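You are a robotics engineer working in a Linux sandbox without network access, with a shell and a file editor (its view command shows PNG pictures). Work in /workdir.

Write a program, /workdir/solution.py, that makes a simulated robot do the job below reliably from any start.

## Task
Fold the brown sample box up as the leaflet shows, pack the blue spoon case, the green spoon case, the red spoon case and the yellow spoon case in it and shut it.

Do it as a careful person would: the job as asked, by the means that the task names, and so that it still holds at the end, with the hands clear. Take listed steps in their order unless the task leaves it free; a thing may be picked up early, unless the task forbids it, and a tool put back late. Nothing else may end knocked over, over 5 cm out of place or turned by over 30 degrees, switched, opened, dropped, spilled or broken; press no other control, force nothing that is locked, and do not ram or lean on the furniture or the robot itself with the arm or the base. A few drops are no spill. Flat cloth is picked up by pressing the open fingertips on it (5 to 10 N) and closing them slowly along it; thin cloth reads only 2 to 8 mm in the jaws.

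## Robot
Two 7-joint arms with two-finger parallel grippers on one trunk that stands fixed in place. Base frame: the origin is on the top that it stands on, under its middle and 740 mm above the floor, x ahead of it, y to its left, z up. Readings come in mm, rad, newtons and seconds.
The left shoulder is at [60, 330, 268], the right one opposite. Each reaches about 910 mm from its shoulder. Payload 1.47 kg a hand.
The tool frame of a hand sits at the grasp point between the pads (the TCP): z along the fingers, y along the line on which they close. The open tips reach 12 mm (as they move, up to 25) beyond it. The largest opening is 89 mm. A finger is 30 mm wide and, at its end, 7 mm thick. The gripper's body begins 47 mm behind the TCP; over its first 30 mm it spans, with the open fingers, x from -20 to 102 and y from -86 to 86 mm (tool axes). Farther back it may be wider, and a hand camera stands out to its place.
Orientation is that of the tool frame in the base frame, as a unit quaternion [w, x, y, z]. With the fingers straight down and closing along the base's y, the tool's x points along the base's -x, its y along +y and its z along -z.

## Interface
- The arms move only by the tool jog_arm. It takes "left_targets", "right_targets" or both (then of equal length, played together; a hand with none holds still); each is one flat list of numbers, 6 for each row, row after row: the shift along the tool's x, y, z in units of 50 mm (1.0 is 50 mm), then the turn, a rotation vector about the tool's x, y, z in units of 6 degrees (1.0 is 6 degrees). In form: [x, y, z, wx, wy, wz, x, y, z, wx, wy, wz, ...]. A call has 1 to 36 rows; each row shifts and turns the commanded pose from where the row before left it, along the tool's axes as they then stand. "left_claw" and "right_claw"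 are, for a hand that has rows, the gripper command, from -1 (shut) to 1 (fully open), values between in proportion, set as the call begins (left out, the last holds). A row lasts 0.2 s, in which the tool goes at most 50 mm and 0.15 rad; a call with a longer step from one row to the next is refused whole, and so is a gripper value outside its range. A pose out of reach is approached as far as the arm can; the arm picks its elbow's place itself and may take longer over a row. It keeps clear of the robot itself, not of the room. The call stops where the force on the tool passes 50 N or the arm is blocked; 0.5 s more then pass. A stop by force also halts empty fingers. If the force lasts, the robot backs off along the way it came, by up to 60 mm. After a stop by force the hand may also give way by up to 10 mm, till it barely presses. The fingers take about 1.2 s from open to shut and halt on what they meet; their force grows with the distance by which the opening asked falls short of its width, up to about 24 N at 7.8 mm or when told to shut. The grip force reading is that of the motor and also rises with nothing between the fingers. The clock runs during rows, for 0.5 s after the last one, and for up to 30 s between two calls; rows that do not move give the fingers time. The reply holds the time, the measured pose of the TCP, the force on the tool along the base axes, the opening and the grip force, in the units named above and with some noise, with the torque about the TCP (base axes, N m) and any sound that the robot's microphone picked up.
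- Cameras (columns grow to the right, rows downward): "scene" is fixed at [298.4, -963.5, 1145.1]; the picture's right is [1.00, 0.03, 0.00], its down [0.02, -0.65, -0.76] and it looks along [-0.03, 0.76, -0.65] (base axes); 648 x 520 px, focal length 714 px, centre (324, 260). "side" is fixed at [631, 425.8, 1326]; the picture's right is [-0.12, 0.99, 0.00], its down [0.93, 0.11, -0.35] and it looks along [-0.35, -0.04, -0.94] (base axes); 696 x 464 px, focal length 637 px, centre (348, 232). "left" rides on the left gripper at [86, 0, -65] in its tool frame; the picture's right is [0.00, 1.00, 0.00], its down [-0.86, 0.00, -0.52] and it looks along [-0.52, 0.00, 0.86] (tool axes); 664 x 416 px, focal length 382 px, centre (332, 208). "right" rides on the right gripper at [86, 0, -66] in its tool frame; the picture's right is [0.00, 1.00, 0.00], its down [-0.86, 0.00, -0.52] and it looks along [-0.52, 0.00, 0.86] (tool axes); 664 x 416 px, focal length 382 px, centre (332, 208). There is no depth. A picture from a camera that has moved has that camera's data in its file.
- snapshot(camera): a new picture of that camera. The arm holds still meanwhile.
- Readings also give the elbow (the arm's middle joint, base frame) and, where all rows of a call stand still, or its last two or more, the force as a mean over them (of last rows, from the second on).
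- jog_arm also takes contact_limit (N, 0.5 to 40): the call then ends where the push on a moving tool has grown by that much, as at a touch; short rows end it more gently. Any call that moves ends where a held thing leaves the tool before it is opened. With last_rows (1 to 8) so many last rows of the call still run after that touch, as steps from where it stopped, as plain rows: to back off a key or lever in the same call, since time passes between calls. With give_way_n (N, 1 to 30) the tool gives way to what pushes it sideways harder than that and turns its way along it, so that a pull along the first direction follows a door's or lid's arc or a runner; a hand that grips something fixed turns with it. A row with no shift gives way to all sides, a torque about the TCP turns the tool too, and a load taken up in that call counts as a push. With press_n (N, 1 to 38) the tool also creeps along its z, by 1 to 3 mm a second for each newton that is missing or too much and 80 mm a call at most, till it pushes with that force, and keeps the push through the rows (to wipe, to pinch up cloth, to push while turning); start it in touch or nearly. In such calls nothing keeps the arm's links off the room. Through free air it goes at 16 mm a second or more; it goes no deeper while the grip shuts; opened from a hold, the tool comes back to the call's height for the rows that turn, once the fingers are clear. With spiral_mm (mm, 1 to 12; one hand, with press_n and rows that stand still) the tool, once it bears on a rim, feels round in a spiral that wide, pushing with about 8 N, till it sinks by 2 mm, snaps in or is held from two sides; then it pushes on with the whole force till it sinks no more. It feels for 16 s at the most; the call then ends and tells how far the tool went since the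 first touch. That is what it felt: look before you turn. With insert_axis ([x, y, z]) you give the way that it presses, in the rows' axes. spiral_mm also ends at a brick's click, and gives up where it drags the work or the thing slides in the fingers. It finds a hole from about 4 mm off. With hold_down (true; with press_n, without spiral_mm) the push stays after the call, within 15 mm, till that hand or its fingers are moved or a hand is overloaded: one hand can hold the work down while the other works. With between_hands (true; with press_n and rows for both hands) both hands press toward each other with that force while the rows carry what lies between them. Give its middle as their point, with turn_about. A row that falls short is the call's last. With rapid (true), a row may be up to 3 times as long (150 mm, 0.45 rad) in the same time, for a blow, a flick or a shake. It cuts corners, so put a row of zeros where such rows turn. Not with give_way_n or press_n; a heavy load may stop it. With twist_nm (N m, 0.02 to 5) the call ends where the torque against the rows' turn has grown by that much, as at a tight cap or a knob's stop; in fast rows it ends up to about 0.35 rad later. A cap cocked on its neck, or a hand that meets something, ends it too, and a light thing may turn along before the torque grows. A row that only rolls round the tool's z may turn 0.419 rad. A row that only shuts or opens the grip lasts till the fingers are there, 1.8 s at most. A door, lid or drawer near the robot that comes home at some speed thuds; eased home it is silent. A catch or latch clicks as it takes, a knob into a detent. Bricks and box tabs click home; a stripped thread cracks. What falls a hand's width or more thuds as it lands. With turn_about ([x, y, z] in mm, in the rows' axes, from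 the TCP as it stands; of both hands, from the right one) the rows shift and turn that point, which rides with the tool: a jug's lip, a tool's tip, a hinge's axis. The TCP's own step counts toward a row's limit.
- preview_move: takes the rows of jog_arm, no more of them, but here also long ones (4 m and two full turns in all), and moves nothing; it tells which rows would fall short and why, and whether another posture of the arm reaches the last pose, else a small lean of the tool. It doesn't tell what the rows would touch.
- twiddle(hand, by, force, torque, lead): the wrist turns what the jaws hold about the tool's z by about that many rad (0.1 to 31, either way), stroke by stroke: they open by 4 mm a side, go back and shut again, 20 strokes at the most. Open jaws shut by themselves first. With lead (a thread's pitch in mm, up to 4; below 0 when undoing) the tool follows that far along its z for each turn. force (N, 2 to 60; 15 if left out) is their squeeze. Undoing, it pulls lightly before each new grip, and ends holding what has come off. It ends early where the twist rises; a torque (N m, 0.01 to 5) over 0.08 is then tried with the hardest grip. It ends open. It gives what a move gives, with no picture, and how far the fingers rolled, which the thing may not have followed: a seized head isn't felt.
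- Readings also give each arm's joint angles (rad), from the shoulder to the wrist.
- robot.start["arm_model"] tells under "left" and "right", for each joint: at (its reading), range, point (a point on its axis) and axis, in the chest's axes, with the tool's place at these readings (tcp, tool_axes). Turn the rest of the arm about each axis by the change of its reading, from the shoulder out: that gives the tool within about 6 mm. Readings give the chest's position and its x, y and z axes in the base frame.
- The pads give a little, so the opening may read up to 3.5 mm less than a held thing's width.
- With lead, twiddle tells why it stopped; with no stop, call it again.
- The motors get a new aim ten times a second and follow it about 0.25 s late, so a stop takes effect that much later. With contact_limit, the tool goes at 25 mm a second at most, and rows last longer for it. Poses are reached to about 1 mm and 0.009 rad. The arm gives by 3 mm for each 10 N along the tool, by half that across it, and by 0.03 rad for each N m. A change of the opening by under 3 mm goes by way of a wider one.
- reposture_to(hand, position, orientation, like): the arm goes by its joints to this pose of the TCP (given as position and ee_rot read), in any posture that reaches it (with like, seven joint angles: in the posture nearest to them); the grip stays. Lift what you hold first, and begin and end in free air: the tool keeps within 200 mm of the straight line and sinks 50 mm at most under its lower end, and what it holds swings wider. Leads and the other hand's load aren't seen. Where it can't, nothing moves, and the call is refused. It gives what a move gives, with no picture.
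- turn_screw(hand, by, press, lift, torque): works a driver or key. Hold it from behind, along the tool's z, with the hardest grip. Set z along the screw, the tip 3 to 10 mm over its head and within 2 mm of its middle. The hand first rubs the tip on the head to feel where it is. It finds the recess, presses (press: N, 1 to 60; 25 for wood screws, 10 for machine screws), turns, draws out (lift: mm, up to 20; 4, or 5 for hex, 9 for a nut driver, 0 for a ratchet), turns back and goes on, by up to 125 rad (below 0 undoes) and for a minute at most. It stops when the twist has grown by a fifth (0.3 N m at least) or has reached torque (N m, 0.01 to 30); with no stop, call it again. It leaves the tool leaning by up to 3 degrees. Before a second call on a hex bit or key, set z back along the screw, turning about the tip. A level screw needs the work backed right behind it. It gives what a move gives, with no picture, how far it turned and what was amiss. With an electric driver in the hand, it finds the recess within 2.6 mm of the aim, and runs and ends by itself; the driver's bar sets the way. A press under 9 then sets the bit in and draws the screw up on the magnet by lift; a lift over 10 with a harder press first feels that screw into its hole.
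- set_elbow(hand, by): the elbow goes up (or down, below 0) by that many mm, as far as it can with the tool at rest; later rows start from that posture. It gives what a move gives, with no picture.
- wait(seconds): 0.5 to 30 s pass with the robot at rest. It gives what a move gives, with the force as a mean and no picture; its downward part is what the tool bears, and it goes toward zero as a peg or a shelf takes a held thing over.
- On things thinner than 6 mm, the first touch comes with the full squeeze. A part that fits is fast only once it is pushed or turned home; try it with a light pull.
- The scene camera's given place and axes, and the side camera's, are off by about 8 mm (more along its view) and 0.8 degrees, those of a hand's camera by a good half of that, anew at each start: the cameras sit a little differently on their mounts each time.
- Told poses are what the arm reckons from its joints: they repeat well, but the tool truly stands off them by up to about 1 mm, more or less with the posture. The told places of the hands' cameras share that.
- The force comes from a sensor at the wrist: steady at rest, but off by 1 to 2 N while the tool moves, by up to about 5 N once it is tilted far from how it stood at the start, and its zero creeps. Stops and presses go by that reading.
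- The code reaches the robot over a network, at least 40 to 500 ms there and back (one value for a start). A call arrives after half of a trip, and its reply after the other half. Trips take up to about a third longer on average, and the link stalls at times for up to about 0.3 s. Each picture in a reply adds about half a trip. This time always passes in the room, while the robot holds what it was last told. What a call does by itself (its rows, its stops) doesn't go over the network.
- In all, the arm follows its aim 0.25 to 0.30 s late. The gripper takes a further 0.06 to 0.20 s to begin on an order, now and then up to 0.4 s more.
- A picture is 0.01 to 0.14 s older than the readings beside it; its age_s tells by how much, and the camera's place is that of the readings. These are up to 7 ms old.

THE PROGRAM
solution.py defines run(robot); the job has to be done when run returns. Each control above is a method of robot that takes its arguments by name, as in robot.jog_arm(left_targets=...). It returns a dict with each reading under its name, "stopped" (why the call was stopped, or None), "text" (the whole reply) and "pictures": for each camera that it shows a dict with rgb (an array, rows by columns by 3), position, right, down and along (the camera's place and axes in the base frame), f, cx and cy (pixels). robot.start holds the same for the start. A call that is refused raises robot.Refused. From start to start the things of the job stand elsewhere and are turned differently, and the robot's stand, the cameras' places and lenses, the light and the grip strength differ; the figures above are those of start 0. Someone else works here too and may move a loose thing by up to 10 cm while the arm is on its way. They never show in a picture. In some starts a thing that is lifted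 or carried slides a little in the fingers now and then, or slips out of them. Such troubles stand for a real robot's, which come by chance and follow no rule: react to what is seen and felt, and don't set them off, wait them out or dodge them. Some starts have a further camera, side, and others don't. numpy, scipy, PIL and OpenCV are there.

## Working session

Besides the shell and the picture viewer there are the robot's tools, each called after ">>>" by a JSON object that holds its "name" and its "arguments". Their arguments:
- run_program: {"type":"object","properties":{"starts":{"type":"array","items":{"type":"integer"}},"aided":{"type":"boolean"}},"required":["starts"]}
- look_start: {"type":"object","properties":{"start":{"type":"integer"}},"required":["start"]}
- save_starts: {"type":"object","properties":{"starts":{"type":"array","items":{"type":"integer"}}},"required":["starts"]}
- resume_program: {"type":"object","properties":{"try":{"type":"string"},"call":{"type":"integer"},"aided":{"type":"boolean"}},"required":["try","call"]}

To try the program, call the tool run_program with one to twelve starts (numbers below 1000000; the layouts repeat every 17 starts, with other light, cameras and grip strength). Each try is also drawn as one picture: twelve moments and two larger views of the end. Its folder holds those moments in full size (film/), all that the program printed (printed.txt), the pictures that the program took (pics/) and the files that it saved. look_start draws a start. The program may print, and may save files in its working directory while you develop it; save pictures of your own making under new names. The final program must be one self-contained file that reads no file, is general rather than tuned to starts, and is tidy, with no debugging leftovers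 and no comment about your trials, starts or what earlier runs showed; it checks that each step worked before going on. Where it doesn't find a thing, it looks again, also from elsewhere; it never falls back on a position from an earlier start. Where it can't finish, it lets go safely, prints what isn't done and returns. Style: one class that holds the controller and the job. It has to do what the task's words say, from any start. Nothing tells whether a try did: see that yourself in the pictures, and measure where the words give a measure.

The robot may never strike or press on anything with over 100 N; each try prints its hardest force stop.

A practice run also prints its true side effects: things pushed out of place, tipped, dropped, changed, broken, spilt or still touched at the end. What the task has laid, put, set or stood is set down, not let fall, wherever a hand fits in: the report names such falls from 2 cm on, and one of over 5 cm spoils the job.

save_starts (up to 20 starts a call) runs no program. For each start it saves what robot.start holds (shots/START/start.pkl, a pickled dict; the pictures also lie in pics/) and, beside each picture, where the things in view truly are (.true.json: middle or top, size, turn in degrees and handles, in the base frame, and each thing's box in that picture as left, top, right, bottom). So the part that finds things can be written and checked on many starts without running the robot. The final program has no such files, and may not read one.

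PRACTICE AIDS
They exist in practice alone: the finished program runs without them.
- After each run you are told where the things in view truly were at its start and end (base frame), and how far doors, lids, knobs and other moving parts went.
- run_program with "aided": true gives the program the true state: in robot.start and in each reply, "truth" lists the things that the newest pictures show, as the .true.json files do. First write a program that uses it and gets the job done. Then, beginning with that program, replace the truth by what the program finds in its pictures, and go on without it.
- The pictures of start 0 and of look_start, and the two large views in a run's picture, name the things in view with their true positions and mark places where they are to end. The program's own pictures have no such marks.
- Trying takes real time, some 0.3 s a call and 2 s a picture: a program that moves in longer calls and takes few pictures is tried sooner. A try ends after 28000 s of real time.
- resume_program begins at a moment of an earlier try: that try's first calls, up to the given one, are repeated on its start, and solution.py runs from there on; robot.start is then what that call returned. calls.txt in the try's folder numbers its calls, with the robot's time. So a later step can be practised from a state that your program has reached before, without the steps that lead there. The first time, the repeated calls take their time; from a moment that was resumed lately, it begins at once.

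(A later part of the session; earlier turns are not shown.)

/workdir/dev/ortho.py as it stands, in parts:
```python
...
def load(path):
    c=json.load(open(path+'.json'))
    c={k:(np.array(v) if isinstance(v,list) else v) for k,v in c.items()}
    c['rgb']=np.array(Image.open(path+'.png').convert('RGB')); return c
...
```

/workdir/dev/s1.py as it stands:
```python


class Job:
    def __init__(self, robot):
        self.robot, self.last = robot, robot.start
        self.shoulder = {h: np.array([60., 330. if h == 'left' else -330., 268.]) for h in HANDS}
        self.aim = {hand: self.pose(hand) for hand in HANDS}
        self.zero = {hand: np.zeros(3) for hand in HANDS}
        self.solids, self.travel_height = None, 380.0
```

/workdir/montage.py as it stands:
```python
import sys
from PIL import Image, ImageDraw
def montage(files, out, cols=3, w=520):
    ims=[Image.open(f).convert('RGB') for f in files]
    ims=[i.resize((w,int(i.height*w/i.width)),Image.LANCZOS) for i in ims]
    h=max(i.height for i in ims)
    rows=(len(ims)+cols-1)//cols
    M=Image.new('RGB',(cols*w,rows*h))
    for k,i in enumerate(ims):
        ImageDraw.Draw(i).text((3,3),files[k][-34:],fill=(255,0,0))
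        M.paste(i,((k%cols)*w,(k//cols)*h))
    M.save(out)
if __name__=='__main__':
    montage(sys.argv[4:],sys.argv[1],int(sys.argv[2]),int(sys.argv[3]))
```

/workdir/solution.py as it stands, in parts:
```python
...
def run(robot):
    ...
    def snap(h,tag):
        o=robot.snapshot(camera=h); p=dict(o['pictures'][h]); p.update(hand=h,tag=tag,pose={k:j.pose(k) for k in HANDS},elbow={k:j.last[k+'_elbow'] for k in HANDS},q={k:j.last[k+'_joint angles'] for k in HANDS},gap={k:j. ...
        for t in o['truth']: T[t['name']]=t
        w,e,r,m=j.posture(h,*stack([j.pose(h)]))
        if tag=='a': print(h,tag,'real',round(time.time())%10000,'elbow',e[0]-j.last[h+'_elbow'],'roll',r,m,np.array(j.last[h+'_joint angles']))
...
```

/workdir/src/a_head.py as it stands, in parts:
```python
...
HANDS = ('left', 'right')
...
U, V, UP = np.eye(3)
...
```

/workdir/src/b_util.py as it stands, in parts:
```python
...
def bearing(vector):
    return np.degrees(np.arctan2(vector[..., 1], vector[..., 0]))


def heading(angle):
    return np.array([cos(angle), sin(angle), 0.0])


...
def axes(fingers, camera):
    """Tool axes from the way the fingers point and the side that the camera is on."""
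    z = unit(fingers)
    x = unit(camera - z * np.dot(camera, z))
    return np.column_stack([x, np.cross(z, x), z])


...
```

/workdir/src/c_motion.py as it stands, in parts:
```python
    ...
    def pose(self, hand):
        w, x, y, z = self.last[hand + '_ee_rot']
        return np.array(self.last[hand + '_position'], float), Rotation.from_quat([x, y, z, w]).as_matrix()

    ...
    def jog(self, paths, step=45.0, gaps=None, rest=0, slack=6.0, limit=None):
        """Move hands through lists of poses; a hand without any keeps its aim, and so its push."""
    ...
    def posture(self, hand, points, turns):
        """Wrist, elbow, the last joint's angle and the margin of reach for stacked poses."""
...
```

>>> {"name": "run_program", "arguments": {"starts": [0,2,8,12], "aided": true}}

```text
start 0: the program ran to its end; ended at 72 s after 46 calls; force stops 0; side effects: none; picture: runs/040_start0/film.png
truly, at the start (base frame, mm): brown sample box middle [269.0, 130.0, 2.0], turned 102.0 degrees; blue spoon case middle [264.0, 371.0, 14.0], turned 82.0 degrees; brown sample box inside top [267.0, 130.0, 3.0], turned 102.0 degrees; green spoon case middle [282.0, 467.0, 14.0], turned 77.0 degrees; red spoon case middle [191.0, 384.0, 14.0], turned 75.0 degrees; yellow spoon case middle [209.0, 481.0, 14.0], turned 81.0 degrees; brown sample box left front ear middle [384.0, 38.0, 2.0], turned to -0.0 degrees (shut 90.0, open 0.0); brown sample box front wall middle [357.0, 150.0, 2.0], turned to -0.0 degrees (shut 90.0, open 0.0); brown sample box wall top middle [383.0, 156.0, 2.0], turned to -0.0 degrees (shut 90.0, open 0.0); brown sample box inner wall middle [409.0, 161.0, 2.0], turned to -0.0 degrees (shut 90.0, open 0.0); brown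 sample box left side middle [293.0, 18.0, 2.0], turned to 0.0 degrees (shut 90.0, open 0.0); blue t-shirt middle [19.0, 701.0, 22.0], its own corners (two of the hem, then the upper outer ends) [[-140.0, 810.0, 40.0], [129.0, 801.0, 34.0], [176.0, 678.0, 20.0], [-119.0, 655.0, 36.0]], the middle of its top edge [54.0, 576.0, 44.0], 23% lying open; laundry basket middle [15.0, 700.0, 25.0], turned 90.0 degrees; brown sample box left back ear middle [206.0, -1.0, 2.0], turned to 0.0 degrees (shut 90.0, open 0.0); brown sample box right front ear middle [334.0, 263.0, 2.0], turned to -0.0 degrees (shut 90.0, open 0.0); brown sample box back wall middle [180.0, 111.0, 2.0], turned to -0.0 degrees (shut 90.0, open 0.0)
truly, at the end (base frame, mm): brown sample box middle [269.0, 130.0, 2.0], turned 102.0 degrees; blue spoon case middle [264.0, 371.0, 14.0], turned 82.0 degrees; brown sample box inside top [267.0, 130.0, 3.0], turned 102.0 degrees; green spoon case middle [282.0, 467.0, 14.0], turned 77.0 degrees; red spoon case middle [191.0, 384.0, 14.0], turned 75.0 degrees; yellow spoon case middle [209.0, 481.0, 14.0], turned 81.0 degrees; brown sample box right front ear middle [334.0, 263.0, 2.0], turned to -0.0 degrees (shut 90.0, open 0.0); brown sample box right side middle [244.0, 243.0, 2.0], turned to 0.0 degrees (shut 90.0, open 0.0); steel tray middle [237.0, 426.0, 6.0], turned 79.0 degrees; brown sample box right back ear middle [156.0, 223.0, 2.0], turned to 0.0 degrees (shut 90.0, open 0.0); brown sample box front wall middle [357.0, 150.0, 2.0], turned to -0.0 degrees (shut 90.0, open 0.0); brown sample box wall top middle [383.0, 156.0, 2.0], turned to -0.0 degrees (shut 90.0, open 0.0); brown sample box inner wall middle [409.0, 161.0, 2.0], turned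 to -0.0 degrees (shut 90.0, open 0.0); brown sample box back wall middle [180.0, 111.0, 2.0], turned to -0.0 degrees (shut 90.0, open 0.0); brown sample box right lid wing middle [72.0, 194.0, 2.0], turned to 0.0 degrees (shut 90.0, open 0.0); brown sample box left front ear middle [384.0, 38.0, 2.0], turned to -0.0 degrees (shut 90.0, open 0.0)
truly, parts that move: brown sample box left front ear turns from 90 (shut) to 0 (open) degrees: -0 at the start, -0 to -0 on the way, -0 at the end; brown sample box front wall turns from 90 (shut) to 0 (open) degrees: -0 at the start, -0 to -0 on the way, -0 at the end; brown sample box wall top turns from 90 (shut) to 0 (open) degrees: -0 at the start, -0 to -0 on the way, -0 at the end; brown sample box inner wall turns from 90 (shut) to 0 (open) degrees: -0 at the start, -0 to -0 on the way, -0 at the end; brown sample box left side turns from 90 (shut) to 0 (open) degrees: 0 at the start, 0 to 0 on the way, 0 at the end; brown sample box left back ear turns from 90 (shut) to 0 (open) degrees: 0 at the start, 0 to 0 on the way, 0 at the end; brown sample box right front ear turns from 90 (shut) to 0 (open) degrees: -0 at the start, -0 to -0 on the way, -0 at the end; brown sample box back wall turns from 90 (shut) to 0 (open) degrees: -0 at the start, -0 to -0 on the way, -0 at the end
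left a real 6612 elbow [-0.48 13.34  0.35] roll [-89.72] [103.35] [-0.06 -0.86  0.04  2.61  0.03  1.39 -1.6 ]
left a real 6624 elbow [-48.32 186.17  44.73] roll [80.4] [102.69] [-0.81 -1.04  0.53  2.58  0.45  1.54  0.86]
left a real 6631 elbow [113.03 268.01 138.08] roll [136.52] [62.96] [-0.58 -1.22  0.85  2.38  0.8   1.74  1.53]
left a real 6637 elbow [111.15 182.4   67.02] roll [46.67] [167.25] [-0.27 -0.94  0.76  2.42  0.59  1.51  0.2 ]
left a real 6647 elbow [44.05 50.03  5.43] roll [-123.76] [88.48] [ 0.41 -0.64  0.31  2.46  0.19  1.3  -2.35]
right a real 6655 elbow [-2.43 42.    2.82] roll [89.65] [105.25] [ 0.19 -0.86 -0.13  2.6  -0.11  1.41 -1.45]
right a real 6663 elbow [ -20.17 -124.91   18.4 ] roll [-80.34] [103.56] [-0.55 -0.94  0.38  2.58  0.3   1.46  1.05]
right a real 6669 elbow [ 115.15 -205.5    82.85] roll [-136.58] [62.85] [-0.36 -1.    0.8   2.41  0.65  1.56  1.71]
right a real 6675 elbow [  87.68 -120.43   30.89] roll [-46.24] [167.09] [-0.   -0.77  0.61  2.44  0.42  1.39  0.38]
right a real 6683 elbow [ 6.3  -6.07  0.08] roll [123.55] [88.9] [ 0.76 -0.6   0.04  2.46  0.02  1.28 -2.18]

start 2: the program ran to its end; ended at 25 s after 11 calls; force stops 1, the hardest at 53 N; side effects: none; picture: runs/040_start2/film.png
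truly, at the start (base frame, mm): brown sample box middle [252.0, -396.0, 2.0], turned -25.0 degrees; blue spoon case middle [480.0, -476.0, 14.0], turned -114.0 degrees; brown sample box inside top [252.0, -395.0, 3.0], turned -25.0 degrees; green spoon case middle [435.0, -563.0, 14.0], turned -119.0 degrees; red spoon case middle [546.0, -510.0, 14.0], turned -121.0 degrees; yellow spoon case middle [501.0, -597.0, 14.0], turned -115.0 degrees; box leaflet middle [589.0, -83.0, 133.0], turned -46.0 degrees; brown sample box lid flap middle [359.0, -164.0, 2.0], turned to 0.0 degrees (shut 90.0, open 0.0); brown sample box right side middle [356.0, -445.0, 2.0], turned to 0.0 degrees (shut 90.0, open 0.0); brown sample box right front ear middle [317.0, -529.0, 2.0], turned to -0.0 degrees (shut 90.0, open 0.0); brown sample box lid middle [325.0, -237.0, 2.0], turned to -0.0 degrees (shut 90.0, open 0.0); brown sample box left lid wing middle [232.0, -191.0, 2.0], turned to 0.0 degrees (shut 90.0, open 0.0); steel tray middle [490.0, -537.0, 6.0], turned -117.0 degrees; brown sample box right back ear middle [394.0, -363.0, 2.0], turned to 0.0 degrees (shut 90.0, open 0.0); brown sample box right lid wing middle [421.0, -279.0, 2.0], turned to 0.0 degrees (shut 90.0, open 0.0); brown sample box front wall middle [214.0, -478.0, 2.0], turned to -0.0 degrees (shut 90.0, open 0.0)
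truly, at the end (base frame, mm): brown sample box middle [252.0, -396.0, 2.0], turned -25.0 degrees; blue spoon case middle [480.0, -476.0, 14.0], turned -114.0 degrees; brown sample box inside top [252.0, -395.0, 3.0], turned -25.0 degrees; green spoon case middle [435.0, -563.0, 14.0], turned -119.0 degrees; red spoon case middle [546.0, -510.0, 14.0], turned -121.0 degrees; yellow spoon case middle [501.0, -597.0, 14.0], turned -115.0 degrees; brown sample box back wall middle [290.0, -314.0, 2.0], turned to -0.0 degrees (shut 90.0, open 0.0); brown sample box lid middle [325.0, -237.0, 2.0], turned to -0.0 degrees (shut 90.0, open 0.0); brown sample box right back ear middle [394.0, -363.0, 2.0], turned to 0.0 degrees (shut 90.0, open 0.0); brown sample box right side middle [356.0, -445.0, 2.0], turned to 0.0 degrees (shut 90.0, open 0.0); brown sample box left back ear middle [185.0, -267.0, 2.0], turned to 0.0 degrees (shut 90.0, open 0.0); brown sample box right lid wing middle [421.0, -279.0, 2.0], turned to 0.0 degrees (shut 90.0, open 0.0); brown sample box left side middle [147.0, -348.0, 2.0], turned to 0.0 degrees (shut 90.0, open 0.0); brown sample box left lid wing middle [232.0, -191.0, 2.0], turned to 0.0 degrees (shut 90.0, open 0.0); brown sample box front wall middle [214.0, -478.0, 2.0], turned to -0.0 degrees (shut 90.0, open 0.0); brown sample box lid flap middle [359.0, -164.0, 2.0], turned to 0.0 degrees (shut 90.0, open 0.0)
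truly, parts that move: brown sample box lid flap turns from 90 (shut) to 0 (open) degrees: 0 at the start, 0 to 0 on the way, 0 at the end; brown sample box right side turns from 90 (shut) to 0 (open) degrees: 0 at the start, 0 to 0 on the way, 0 at the end; brown sample box right front ear turns from 90 (shut) to 0 (open) degrees: -0 at the start, -0 to -0 on the way, -0 at the end; brown sample box lid turns from 90 (shut) to 0 (open) degrees: -0 at the start, -0 to -0 on the way, -0 at the end; brown sample box left lid wing turns from 90 (shut) to 0 (open) degrees: 0 at the start, 0 to 0 on the way, 0 at the end; brown sample box right back ear turns from 90 (shut) to 0 (open) degrees: 0 at the start, 0 to 0 on the way, 0 at the end; brown sample box right lid wing turns from 90 (shut) to 0 (open) degrees: 0 at the start, 0 to 0 on the way, 0 at the end; brown sample box front wall turns from 90 (shut) to 0 (open) degrees: -0 at the start, -0 to -0 on the way, -0 at the end
left a real 6609 elbow [ -3.63 -52.     3.12] roll [-89.81] [104.25] [ 0.24 -0.87 -0.17  2.6  -0.13  1.41 -1.42]
left a real 6621 elbow [-15.51 112.2   15.61] roll [79.99] [103.36] [-0.49 -0.92  0.34  2.59  0.27  1.45  1.08]
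the move ended early: stopped in row 2 (left hand): the force on the tool passed its limit at 53 N (the readings are from after the stop); the commanded pose is now the measured one

start 8: the program ran to its end; ended at 78 s after 46 calls; force stops 0; side effects: none; picture: runs/040_start8/film.png
truly, at the start (base frame, mm): brown sample box middle [64.0, -163.0, 2.0], turned -86.0 degrees; blue spoon case middle [104.0, -537.0, 14.0], turned 0.0 degrees; brown sample box inside top [66.0, -163.0, 3.0], turned -86.0 degrees; green spoon case middle [201.0, -542.0, 14.0], turned -5.0 degrees; red spoon case middle [108.0, -463.0, 14.0], turned -7.0 degrees; yellow spoon case middle [206.0, -469.0, 14.0], turned -1.0 degrees; box leaflet middle [492.0, -116.0, 133.0], turned -74.0 degrees; brown sample box lid flap middle [319.0, -145.0, 2.0], turned to 0.0 degrees (shut 90.0, open 0.0); brown sample box left lid wing middle [234.0, -46.0, 2.0], turned to 0.0 degrees (shut 90.0, open 0.0); brown sample box lid middle [239.0, -150.0, 2.0], turned to -0.0 degrees (shut 90.0, open 0.0); brown sample box right lid wing middle [249.0, -254.0, 2.0], turned to 0.0 degrees (shut 90.0, open 0.0); blue t-shirt middle [281.0, -750.0, 22.0], its own corners (two of the hem, then the upper outer ends) [[441.0, -860.0, 40.0], [171.0, -851.0, 34.0], [124.0, -728.0, 20.0], [419.0, -704.0, 36.0]], the middle of its top edge [247.0, -626.0, 44.0], 23% lying open; laundry basket middle [285.0, -750.0, 25.0], turned -90.0 degrees; brown sample box back wall middle [154.0, -157.0, 2.0], turned to -0.0 degrees (shut 90.0, open 0.0); brown sample box left back ear middle [145.0, -42.0, 2.0], turned to 0.0 degrees (shut 90.0, open 0.0); steel tray middle [155.0, -503.0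, 6.0], turned -3.0 degrees
truly, at the end (base frame, mm): brown sample box middle [64.0, -163.0, 2.0], turned -86.0 degrees; blue spoon case middle [104.0, -537.0, 14.0], turned 0.0 degrees; brown sample box inside top [66.0, -163.0, 3.0], turned -86.0 degrees; green spoon case middle [201.0, -542.0, 14.0], turned -5.0 degrees; red spoon case middle [108.0, -463.0, 14.0], turned -7.0 degrees; yellow spoon case middle [206.0, -469.0, 14.0], turned -1.0 degrees; brown sample box right lid wing middle [249.0, -254.0, 2.0], turned to 0.0 degrees (shut 90.0, open 0.0); brown sample box right back ear middle [162.0, -271.0, 2.0], turned to 0.0 degrees (shut 90.0, open 0.0); brown sample box lid flap middle [319.0, -145.0, 2.0], turned to 0.0 degrees (shut 90.0, open 0.0); brown sample box lid middle [239.0, -150.0, 2.0], turned to -0.0 degrees (shut 90.0, open 0.0); box leaflet middle [492.0, -116.0, 133.0], turned -74.0 degrees; steel tray middle [155.0, -503.0, 6.0], turned -3.0 degrees; brown sample box back wall middle [154.0, -157.0, 2.0], turned to -0.0 degrees (shut 90.0, open 0.0); brown sample box right side middle [72.0, -278.0, 2.0], turned to 0.0 degrees (shut 90.0, open 0.0); brown sample box left lid wing middle [234.0, -46.0, 2.0], turned to 0.0 degrees (shut 90.0, open 0.0); brown sample box right front ear middle [-20.0, -285.0, 2.0], turned to -0.0 degrees (shut 90.0, open 0.0)
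truly, parts that move: brown sample box lid flap turns from 90 (shut) to 0 (open) degrees: 0 at the start, 0 to 0 on the way, 0 at the end; brown sample box left lid wing turns from 90 (shut) to 0 (open) degrees: 0 at the start, 0 to 0 on the way, 0 at the end; brown sample box lid turns from 90 (shut) to 0 (open) degrees: -0 at the start, -0 to -0 on the way, -0 at the end; brown sample box right lid wing turns from 90 (shut) to 0 (open) degrees: 0 at the start, 0 to 0 on the way, 0 at the end; brown sample box back wall turns from 90 (shut) to 0 (open) degrees: -0 at the start, -0 to -0 on the way, -0 at the end; brown sample box left back ear turns from 90 (shut) to 0 (open) degrees: 0 at the start, 0 to 0 on the way, 0 at the end; brown sample box right back ear turns from 90 (shut) to 0 (open) degrees: 0 at the start, 0 to 0 on the way, 0 at the end; brown sample box right side turns from 90 (shut) to 0 (open) degrees: 0 at the start, 0 to 0 on the way, 0 at the end
left a real 6611 elbow [ -2.93 -49.7    2.59] roll [-89.53] [103.86] [ 0.23 -0.87 -0.16  2.6  -0.13  1.41 -1.42]
left a real 6624 elbow [-17.09 118.7   17.67] roll [80.32] [103.68] [-0.52 -0.93  0.36  2.59  0.28  1.45  1.07]
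left a real 6631 elbow [113.95 197.57  77.6 ] roll [136.4] [63.19] [-0.34 -0.98  0.79  2.41  0.63  1.55  1.73]
left a real 6638 elbow [ 86.16 114.41  28.99] roll [46.18] [167.25] [ 0.03 -0.76  0.59  2.44  0.41  1.38  0.4 ]
left a real 6648 elbow [14.08 14.78  0.4 ] roll [-123.84] [88.32] [ 0.68 -0.61  0.1   2.46  0.06  1.28 -2.22]
right a real 6657 elbow [ -0.17 -17.44   0.7 ] roll [89.76] [103.6] [-0.08 -0.86  0.06  2.6   0.04  1.4  -1.61]
right a real 6666 elbow [ -51.29 -189.4    47.21] roll [-79.87] [104.5] [-0.84 -1.05  0.54  2.57  0.46  1.56  0.85]
right a real 6672 elbow [ 110.1 -272.1  140.1] roll [-136.41] [63.17] [-0.61 -1.23  0.85  2.38  0.8   1.76  1.52]
right a real 6678 elbow [ 111.25 -183.98   68.26] roll [-45.91] [167.58] [-0.28 -0.94  0.77  2.42  0.6   1.52  0.19]
right a real 6687 elbow [ 36.99 -39.95   3.75] roll [123.46] [89.07] [ 0.49 -0.63  0.26  2.46  0.15  1.3  -2.31]

start 12: the program ran to its end; ended at 9 s after 3 calls; force stops 0; side effects: none; picture: runs/040_start12/film.png
truly, at the start (base frame, mm): brown sample box middle [161.0, 144.0, 2.0], turned -99.0 degrees; blue spoon case middle [214.0, -73.0, 14.0], turned -96.0 degrees; brown sample box inside top [163.0, 143.0, 3.0], turned -99.0 degrees; green spoon case middle [198.0, -170.0, 14.0], turned -101.0 degrees; red spoon case middle [287.0, -85.0, 14.0], turned -103.0 degrees; yellow spoon case middle [271.0, -181.0, 14.0], turned -97.0 degrees; box leaflet middle [559.0, 183.0, 133.0], turned -82.0 degrees; brown sample box lid flap middle [413.0, 102.0, 2.0], turned to 0.0 degrees (shut 90.0, open 0.0); brown sample box lid middle [334.0, 115.0, 2.0], turned to -0.0 degrees (shut 90.0, open 0.0); brown sample box left lid wing middle [354.0, 218.0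, 2.0], turned to 0.0 degrees (shut 90.0, open 0.0); brown sample box right lid wing middle [319.0, 11.0, 2.0], turned to 0.0 degrees (shut 90.0, open 0.0); brown sample box back wall middle [250.0, 129.0, 2.0], turned to -0.0 degrees (shut 90.0, open 0.0); brown sample box left back ear middle [268.0, 242.0, 2.0], turned to 0.0 degrees (shut 90.0, open 0.0); brown sample box right back ear middle [230.0, 16.0, 2.0], turned to 0.0 degrees (shut 90.0, open 0.0); steel tray middle [243.0, -127.0, 6.0], turned -99.0 degrees; blue t-shirt middle [331.0, -400.0, 22.0], its own corners (two of the hem, then the upper outer ends) [[491.0, -510.0, 40.0], [221.0, -501.0, 34.0], [174.0, -378.0, 20.0], [469.0, -354.0, 36.0]], the middle of its top edge [296.0, -276.0, 44.0], 23% lying open
truly, at the end (base frame, mm): brown sample box middle [161.0, 144.0, 2.0], turned -99.0 degrees; blue spoon case middle [214.0, -73.0, 14.0], turned -96.0 degrees; brown sample box inside top [163.0, 143.0, 3.0], turned -99.0 degrees; green spoon case middle [198.0, -170.0, 14.0], turned -101.0 degrees; red spoon case middle [287.0, -85.0, 14.0], turned -103.0 degrees; yellow spoon case middle [271.0, -181.0, 14.0], turned -97.0 degrees; brown sample box left back ear middle [268.0, 242.0, 2.0], turned to 0.0 degrees (shut 90.0, open 0.0); brown sample box left lid wing middle [354.0, 218.0, 2.0], turned to 0.0 degrees (shut 90.0, open 0.0); brown sample box left side middle [180.0, 257.0, 2.0], turned to 0.0 degrees (shut 90.0, open 0.0); blue t-shirt middle [331.0, -400.0, 22.0], its own corners (two of the hem, then the upper outer ends) [[491.0, -510.0, 40.0], [221.0, -501.0, 34.0], [174.0, -378.0, 20.0], [469.0, -354.0, 36.0]], the middle of its top edge [296.0, -276.0, 44.0], 23% lying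 open; laundry basket middle [335.0, -400.0, 25.0], turned -90.0 degrees; brown sample box back wall middle [250.0, 129.0, 2.0], turned to -0.0 degrees (shut 90.0, open 0.0); brown sample box lid middle [334.0, 115.0, 2.0], turned to -0.0 degrees (shut 90.0, open 0.0); steel tray middle [243.0, -127.0, 6.0], turned -99.0 degrees; box leaflet middle [559.0, 183.0, 133.0], turned -82.0 degrees; brown sample box left front ear middle [89.0, 272.0, 2.0], turned to -0.0 degrees (shut 90.0, open 0.0)
truly, parts that move: brown sample box lid flap turns from 90 (shut) to 0 (open) degrees: 0 at the start, 0 to 0 on the way, 0 at the end; brown sample box lid turns from 90 (shut) to 0 (open) degrees: -0 at the start, -0 to -0 on the way, -0 at the end; brown sample box left lid wing turns from 90 (shut) to 0 (open) degrees: 0 at the start, 0 to 0 on the way, 0 at the end; brown sample box right lid wing turns from 90 (shut) to 0 (open) degrees: 0 at the start, 0 to 0 on the way, 0 at the end; brown sample box back wall turns from 90 (shut) to 0 (open) degrees: -0 at the start, -0 to -0 on the way, -0 at the end; brown sample box left back ear turns from 90 (shut) to 0 (open) degrees: 0 at the start, 0 to 0 on the way, 0 at the end; brown sample box right back ear turns from 90 (shut) to 0 (open) degrees: 0 at the start, 0 to 0 on the way, 0 at the end; brown sample box left side turns from 90 (shut) to 0 (open) degrees: 0 at the start, 0 to 0 on the way, 0 at the end
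the move ended early: stopped in row 9 (right hand): the arm was blocked; the commanded pose is now the measured one
```

```bash
cd /workdir; python montage.py v/m.png 2 640 runs/040_start12/film/11*.png runs/040_start2/film/11*.png runs/040_start2/pics/*left.png | head; ls runs/040_start2/pics
```

```text
000_left.json
000_left.png
000_right.json
000_right.png
000_scene.json
000_scene.png
000_side.json
000_side.png
008_left.json
008_left.png
010_left.json
010_left.png
013_left.json
013_left.png
```

View /workdir/v/m.png

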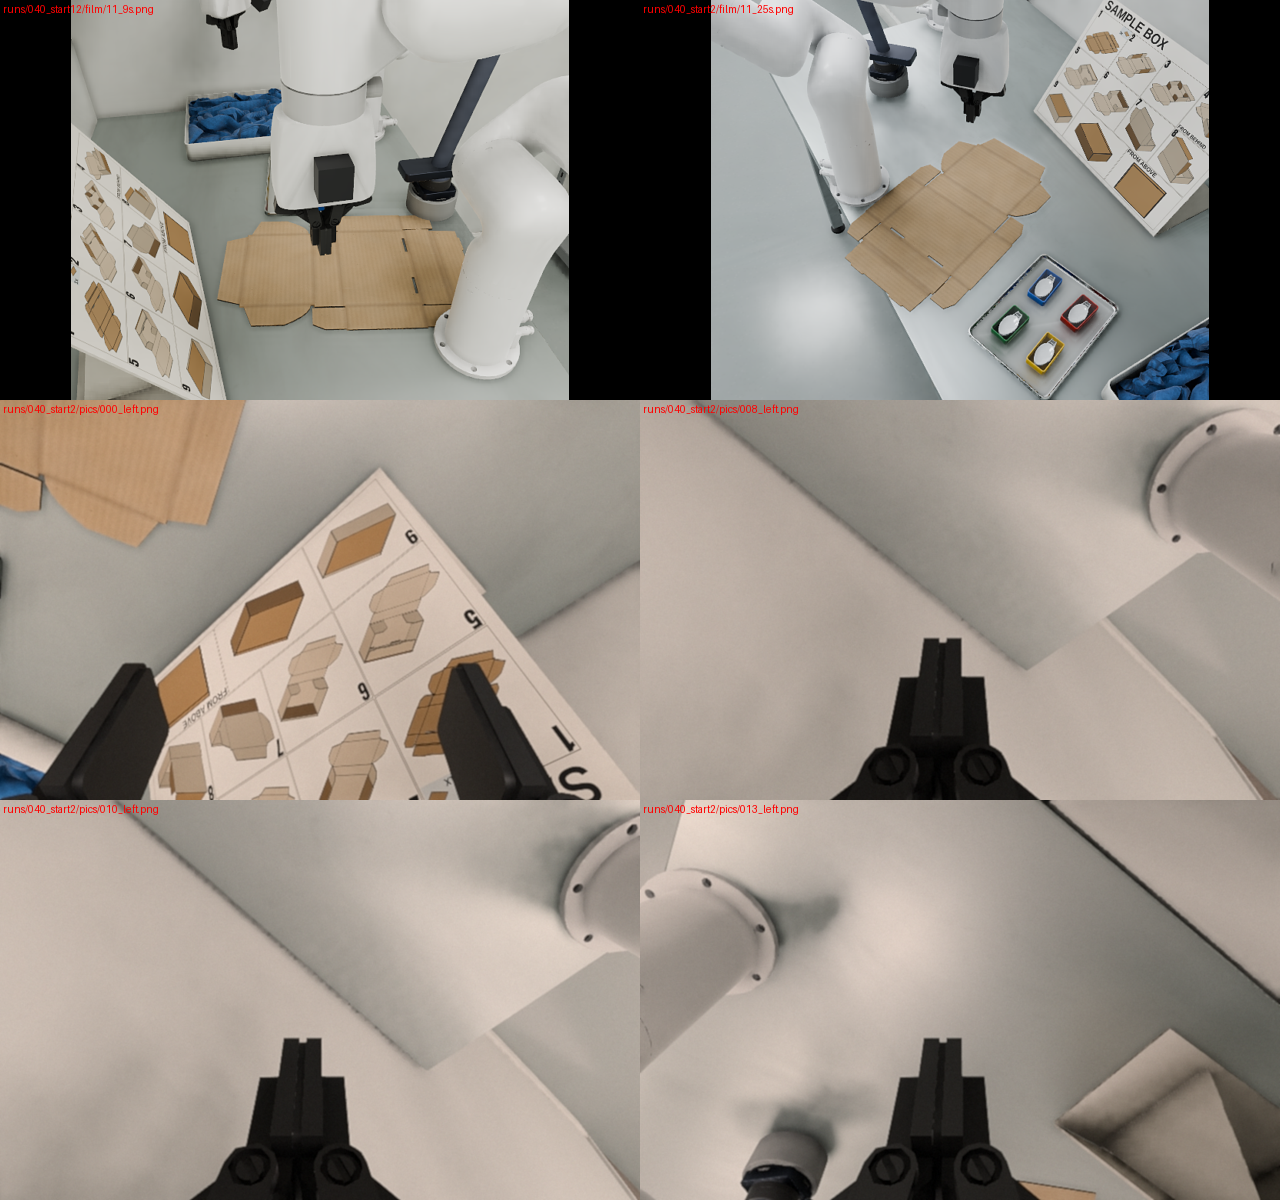

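```bash
cd /workdir; cat > dev/s2run.py <<'E'

def run(robot):
    import pickle,time
    np.set_printoptions(precision=2,suppress=True,linewidth=200)
    j=Job(robot)
    def rep(h,p,R,tag):
        s=1 if h=='left' else -1; p=np.array(p,float)
        w,e,r,m=j.posture(h,p[None],R[None]); like=[-s*np.radians(bearing(w[0]-j.shoulder[h])),-.3,0,2.2,0,1.2,s*np.radians(r[0])]
        x,y,z,ww=Rotation.from_matrix(R).as_quat(); t0=j.last['time_s']; r0=time.time()
        try:
            j.last=robot.reposture_to(hand=h,position=[float(a) for a in p],orientation=[ww,x,y,z],like=[float(a) for a in like])
            j.aim[h]=(p,R)
            print(tag,'dt %.1f real %.1f'%(j.last['time_s']-t0,time.time()-r0),'err',j.pose(h)[0]-p,'elbow',e[0]-j.last[h+'_elbow'],np.array(like),np.array(j.last[h+'_joint angles']),j.last['stopped'])
            print('   ',[l for l in j.last['text'].split('\n') if not l.startswith(('left','right','chest','time'))])
        except robot.Refused as e: print(tag,'refused',round(time.time()-r0,1),e)
    j.jog({},gaps={h:0 for h in HANDS},rest=1)
    D=lambda a:axes(-UP,heading(a))
    rep('right',(300,-330,270),D(90),'home')
    rep('right',(300,-330,270),D(-120),'roll')
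    rep('right',(300,-330,270),D(0),'roll2')
    rep('left',(300,144,40),D(0),'low')
    rep('left',(200,50,40),D(90),'low2')
    rep('left',(300,330,40),D(90),'low3')
    rep('left',(530,183,60),D(0),'leaflet')
    rep('left',(300,200,200),D(0),'back')
    rep('right',(335,-400,40),D(0),'basket')
    rep('right',(300,-330,200),D(0),'back')
    rep('right',(300,-640,200),D(0),'wall')
    rep('right',(300,160,200),D(0),'other')
E
cat src/a_head.py src/b_util.py dev/s1.py src/c_motion.py dev/s2run.py > solution.py
```

```text
(no output)
```

>>> {"name": "run_program", "arguments": {"starts": [12], "aided": true}}

```text
start 12: the program ran to its end; ended at 32 s after 13 calls; force stops 1, the hardest at 50 N; side effects: none; picture: runs/041_start12/film.png
truly, at the start (base frame, mm): brown sample box middle [161.0, 144.0, 2.0], turned -99.0 degrees; blue spoon case middle [214.0, -73.0, 14.0], turned -96.0 degrees; brown sample box inside top [163.0, 143.0, 3.0], turned -99.0 degrees; green spoon case middle [198.0, -170.0, 14.0], turned -101.0 degrees; red spoon case middle [287.0, -85.0, 14.0], turned -103.0 degrees; yellow spoon case middle [271.0, -181.0, 14.0], turned -97.0 degrees; box leaflet middle [559.0, 183.0, 133.0], turned -82.0 degrees; brown sample box lid flap middle [413.0, 102.0, 2.0], turned to 0.0 degrees (shut 90.0, open 0.0); brown sample box lid middle [334.0, 115.0, 2.0], turned to -0.0 degrees (shut 90.0, open 0.0); brown sample box left lid wing middle [354.0, 218.0, 2.0], turned to 0.0 degrees (shut 90.0, open 0.0); brown sample box right lid wing middle [319.0, 11.0, 2.0], turned to 0.0 degrees (shut 90.0, open 0.0); brown sample box back wall middle [250.0, 129.0, 2.0], turned to -0.0 degrees (shut 90.0, open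 0.0); brown sample box left back ear middle [268.0, 242.0, 2.0], turned to 0.0 degrees (shut 90.0, open 0.0); brown sample box right back ear middle [230.0, 16.0, 2.0], turned to 0.0 degrees (shut 90.0, open 0.0); steel tray middle [243.0, -127.0, 6.0], turned -99.0 degrees; blue t-shirt middle [331.0, -400.0, 22.0], its own corners (two of the hem, then the upper outer ends) [[491.0, -510.0, 40.0], [221.0, -501.0, 34.0], [174.0, -378.0, 20.0], [469.0, -354.0, 36.0]], the middle of its top edge [296.0, -276.0, 44.0], 23% lying open
truly, at the end (base frame, mm): brown sample box middle [161.0, 144.0, 2.0], turned -99.0 degrees; blue spoon case middle [214.0, -73.0, 14.0], turned -96.0 degrees; brown sample box inside top [163.0, 143.0, 3.0], turned -99.0 degrees; green spoon case middle [198.0, -170.0, 14.0], turned -101.0 degrees; red spoon case middle [287.0, -85.0, 14.0], turned -103.0 degrees; yellow spoon case middle [271.0, -181.0, 14.0], turned -97.0 degrees; brown sample box left back ear middle [268.0, 242.0, 2.0], turned to 0.0 degrees (shut 90.0, open 0.0); brown sample box left lid wing middle [354.0, 218.0, 2.0], turned to 0.0 degrees (shut 90.0, open 0.0); blue t-shirt middle [331.0, -401.0, 22.0], its own corners (two of the hem, then the upper outer ends) [[491.0, -510.0, 40.0], [221.0, -501.0, 34.0], [174.0, -378.0, 20.0], [470.0, -354.0, 37.0]], the middle of its top edge [296.0, -276.0, 44.0], 23% lying open; brown sample box back wall middle [250.0, 129.0, 2.0], turned to -0.0 degrees (shut 90.0, open 0.0); brown sample box lid middle [334.0, 115.0, 2.0], turned to -0.0 degrees (shut 90.0, open 0.0); laundry basket middle [335.0, -400.0, 25.0], turned -90.0 degrees; brown sample box left side middle [180.0, 257.0, 2.0], turned to 0.0 degrees (shut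 90.0, open 0.0); brown sample box lid flap middle [413.0, 102.0, 2.0], turned to 0.0 degrees (shut 90.0, open 0.0); brown sample box right lid wing middle [319.0, 11.0, 2.0], turned to 0.0 degrees (shut 90.0, open 0.0); brown sample box right back ear middle [230.0, 16.0, 2.0], turned to 0.0 degrees (shut 90.0, open 0.0)
truly, parts that move: brown sample box lid flap turns from 90 (shut) to 0 (open) degrees: 0 at the start, 0 to 0 on the way, 0 at the end; brown sample box lid turns from 90 (shut) to 0 (open) degrees: -0 at the start, -0 to -0 on the way, -0 at the end; brown sample box left lid wing turns from 90 (shut) to 0 (open) degrees: 0 at the start, 0 to 0 on the way, 0 at the end; brown sample box right lid wing turns from 90 (shut) to 0 (open) degrees: 0 at the start, 0 to 0 on the way, 0 at the end; brown sample box back wall turns from 90 (shut) to 0 (open) degrees: -0 at the start, -0 to -0 on the way, -0 at the end; brown sample box left back ear turns from 90 (shut) to 0 (open) degrees: 0 at the start, 0 to 0 on the way, 0 at the end; brown sample box right back ear turns from 90 (shut) to 0 (open) degrees: 0 at the start, 0 to 0 on the way, 0 at the end; brown sample box left side turns from 90 (shut) to 0 (open) degrees: 0 at the start, 0 to 0 on the way, 0 at the end
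home dt 2.1 real 1.9 err [-0.3 -0.4 -0.4] elbow [ 0.22  5.   -0.08] [ 0.   -0.3   0.    2.2   0.    1.2  -1.57] [ 0.02 -0.86 -0.02  2.6  -0.01  1.4  -1.55] None
    []
roll dt 5.0 real 4.5 err [-0.1 -0.5 -0.3] elbow [-0.78 -8.9  -0.08] [ 0.   -0.3   0.    2.2   0.    1.2   2.09] [-0.04 -0.85  0.03  2.6   0.02  1.4   2.07] None
    []
roll2 dt 3.2 real 4.5 err [0.  0.3 0.3] elbow [ 0.02  1.   -0.08] [ 0.  -0.3  0.   2.2  0.   1.2 -0. ] [ 0.   -0.85 -0.    2.6   0.    1.4   0.  ] None
    []
low dt 4.3 real 5.7 err [-0.1  0.2  0.2] elbow [18.7  24.61  1.39] [ 0.66 -0.3   0.    2.2   0.    1.2   0.66] [ 0.04 -0.16  0.68  2.83  0.24  0.45  0.49] None
    []
low2 dt 3.3 real 4.7 err [-0.2  0.  -0.1] elbow [24.06 12.08  0.97] [ 1.11 -0.3   0.    2.2   0.    1.2   2.68] [ 0.44 -0.13  0.72  2.81  0.2   0.44  2.54] None
    []
low3 dt 2.3 real 3.3 err [ 0.2  0.5 -0.3] elbow [-0.5  61.2   6.47] [-0.   -0.3   0.    2.2   0.    1.2   1.57] [-0.46 -0.41  0.61  3.03  0.49  0.51  1.25] None
    []
leaflet dt 2.0 real 3.6 err [ 0.2  0.1 -0.2] elbow [-0.59 -0.98  0.57] [ 0.3 -0.3  0.   2.2  0.   1.2  0.3] [ 0.29  0.33  0.01  2.15 -0.01  0.66  0.31] None
    []
back dt 2.1 real 3.3 err [-0.1 -0.1  0.4] elbow [35.62 80.04 11.24] [ 0.5 -0.3  0.   2.2  0.   1.2  0.5] [ 0.06 -0.74  0.39  2.7   0.28  1.15  0.24] None
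    []
basket dt 2.0 real 12.6 err [ 0.6  0.2 -0.1] elbow [ 9.28 39.48  2.74] [-0.25 -0.3   0.    2.2   0.    1.2  -0.25] [ 0.31 -0.23 -0.64  2.9  -0.32  0.46 -0.03] None
    []
back dt 1.8 real 20.2 err [ 0.4  0.  -0.1] elbow [-5.8  80.1   9.05] [ 0.  -0.3  0.   2.2  0.   1.2 -0. ] [ 0.35 -0.88 -0.3   2.79 -0.25  1.22  0.23] None
    []
wall dt 1.9 real 2.9 err [ 37.4 141.2  16.8] elbow [ 81.95 -12.64  15.34] [-0.91 -0.3   0.    2.2   0.    1.2  -0.91] [-0.35 -0.5  -0.17  2.53 -0.11  1.1  -0.43] stopped (right hand): the force on the tool passed its limit at 50 N (the readings are from after the stop); the commanded pose is now the measured one
    ['stops so far: 1, the hardest at 50 N', 'stopped (right hand): the force on the tool passed its limit at 50 N (the readings are from after the stop); the commanded pose is now the measured one']
other refused 0.3 it found no way there; nothing moved
```

View /workdir/runs/041_start12/film.png

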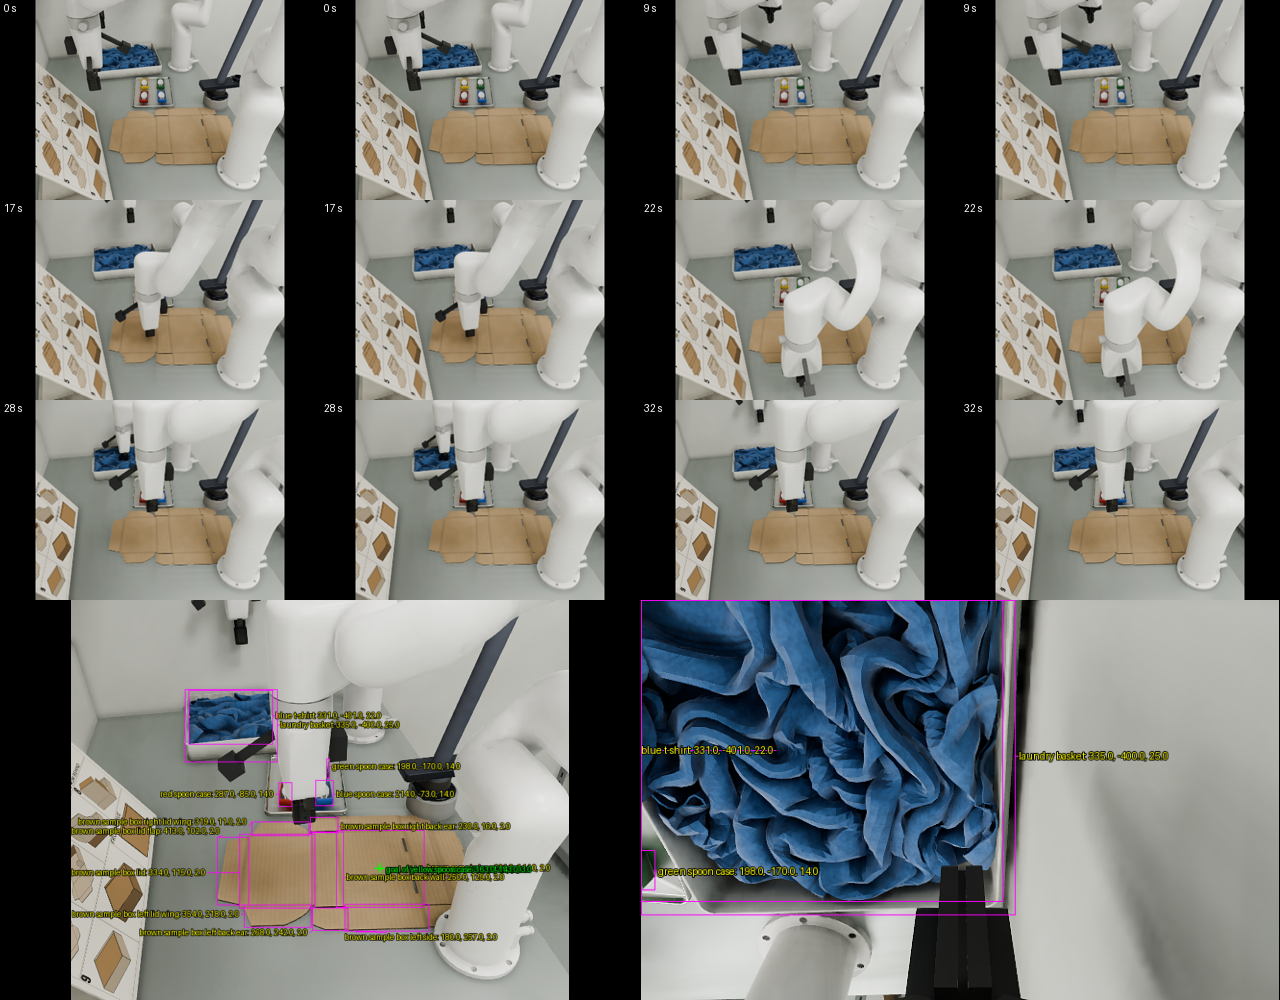

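```bash
cd /workdir; cat runs/041_start12/calls.txt; ls runs/041_start12/film
```

```text
1 2.0 s jog_arm
2 4.1 s reposture_to
3 9.1 s reposture_to
4 12.3 s reposture_to
5 16.6 s reposture_to
6 19.9 s reposture_to
7 22.2 s reposture_to
8 24.2 s reposture_to
9 26.3 s reposture_to
10 28.3 s reposture_to
11 30.1 s reposture_to
12 32.0 s reposture_to
00_0s.png
01_0s.png
02_9s.png
03_9s.png
04_17s.png
05_17s.png
06_22s.png
07_22s.png
08_28s.png
09_28s.png
10_32s.png
11_32s.png
```

```bash
cd /workdir; python - <<'E'
import pickle,numpy as np,cv2
rows=[]
for s in (0,8):
    P,T=pickle.load(open(f'runs/040_start{s}/survey.pkl','rb'))
    im=[cv2.resize(p['rgb'],(398,250),interpolation=cv2.INTER_AREA) for p in P if p['tag']=='a']
    rows+=[np.hstack(im[:5]),np.hstack(im[5:])]
    print({k:v for k,v in P[0].items() if k not in('rgb','pose')})
cv2.imwrite('v/m.png',np.vstack(rows)[...,::-1])
E
```

```text
{'position': array([301.1, 244.3, 333.5]), 'right': array([-1.0e+00, -6.0e-04, -3.7e-03]), 'down': array([-0.0024,  0.8542,  0.5199]), 'along': array([ 0.0028,  0.5199, -0.8542]), 'f': 381.6, 'cx': 332.0, 'cy': 208.0, 'age_s': 0.033, 'hand': 'left', 'tag': 'a', 'elbow': {'left': [-127.0, 317.0, 498.9], 'right': [-122.9, -373.2, 498.1]}, 'q': {'left': [-0.058, -0.859, 0.044, 2.606, 0.031, 1.391, -1.602], 'right': [0.194, -0.86, -0.134, 2.595, -0.106, 1.407, -1.449]}, 'gap': {'left': 0.0, 'right': 0.0}}
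{'position': array([299. , 243.2, 335.6]), 'right': array([-1.0e+00,  9.0e-04, -1.6e-03]), 'down': array([-1.000e-04,  8.543e-01,  5.198e-01]), 'along': array([ 0.0018,  0.5198, -0.8543]), 'f': 381.6, 'cx': 332.0, 'cy': 208.0, 'age_s': 0.03, 'hand': 'left', 'tag': 'a', 'elbow': {'left': [-124.0, 381.1, 497.1], 'right': [-127.0, -313.0, 498.8]}, 'q': {'left': [0.227, -0.871, -0.157, 2.601, -0.126, 1.405, -1.424], 'right': [-0.077, -0.859, 0.056, 2.602, 0.04, 1.398, -1.614]}, 'gap': {'left': 0.0, 'right': 0.0}}
```

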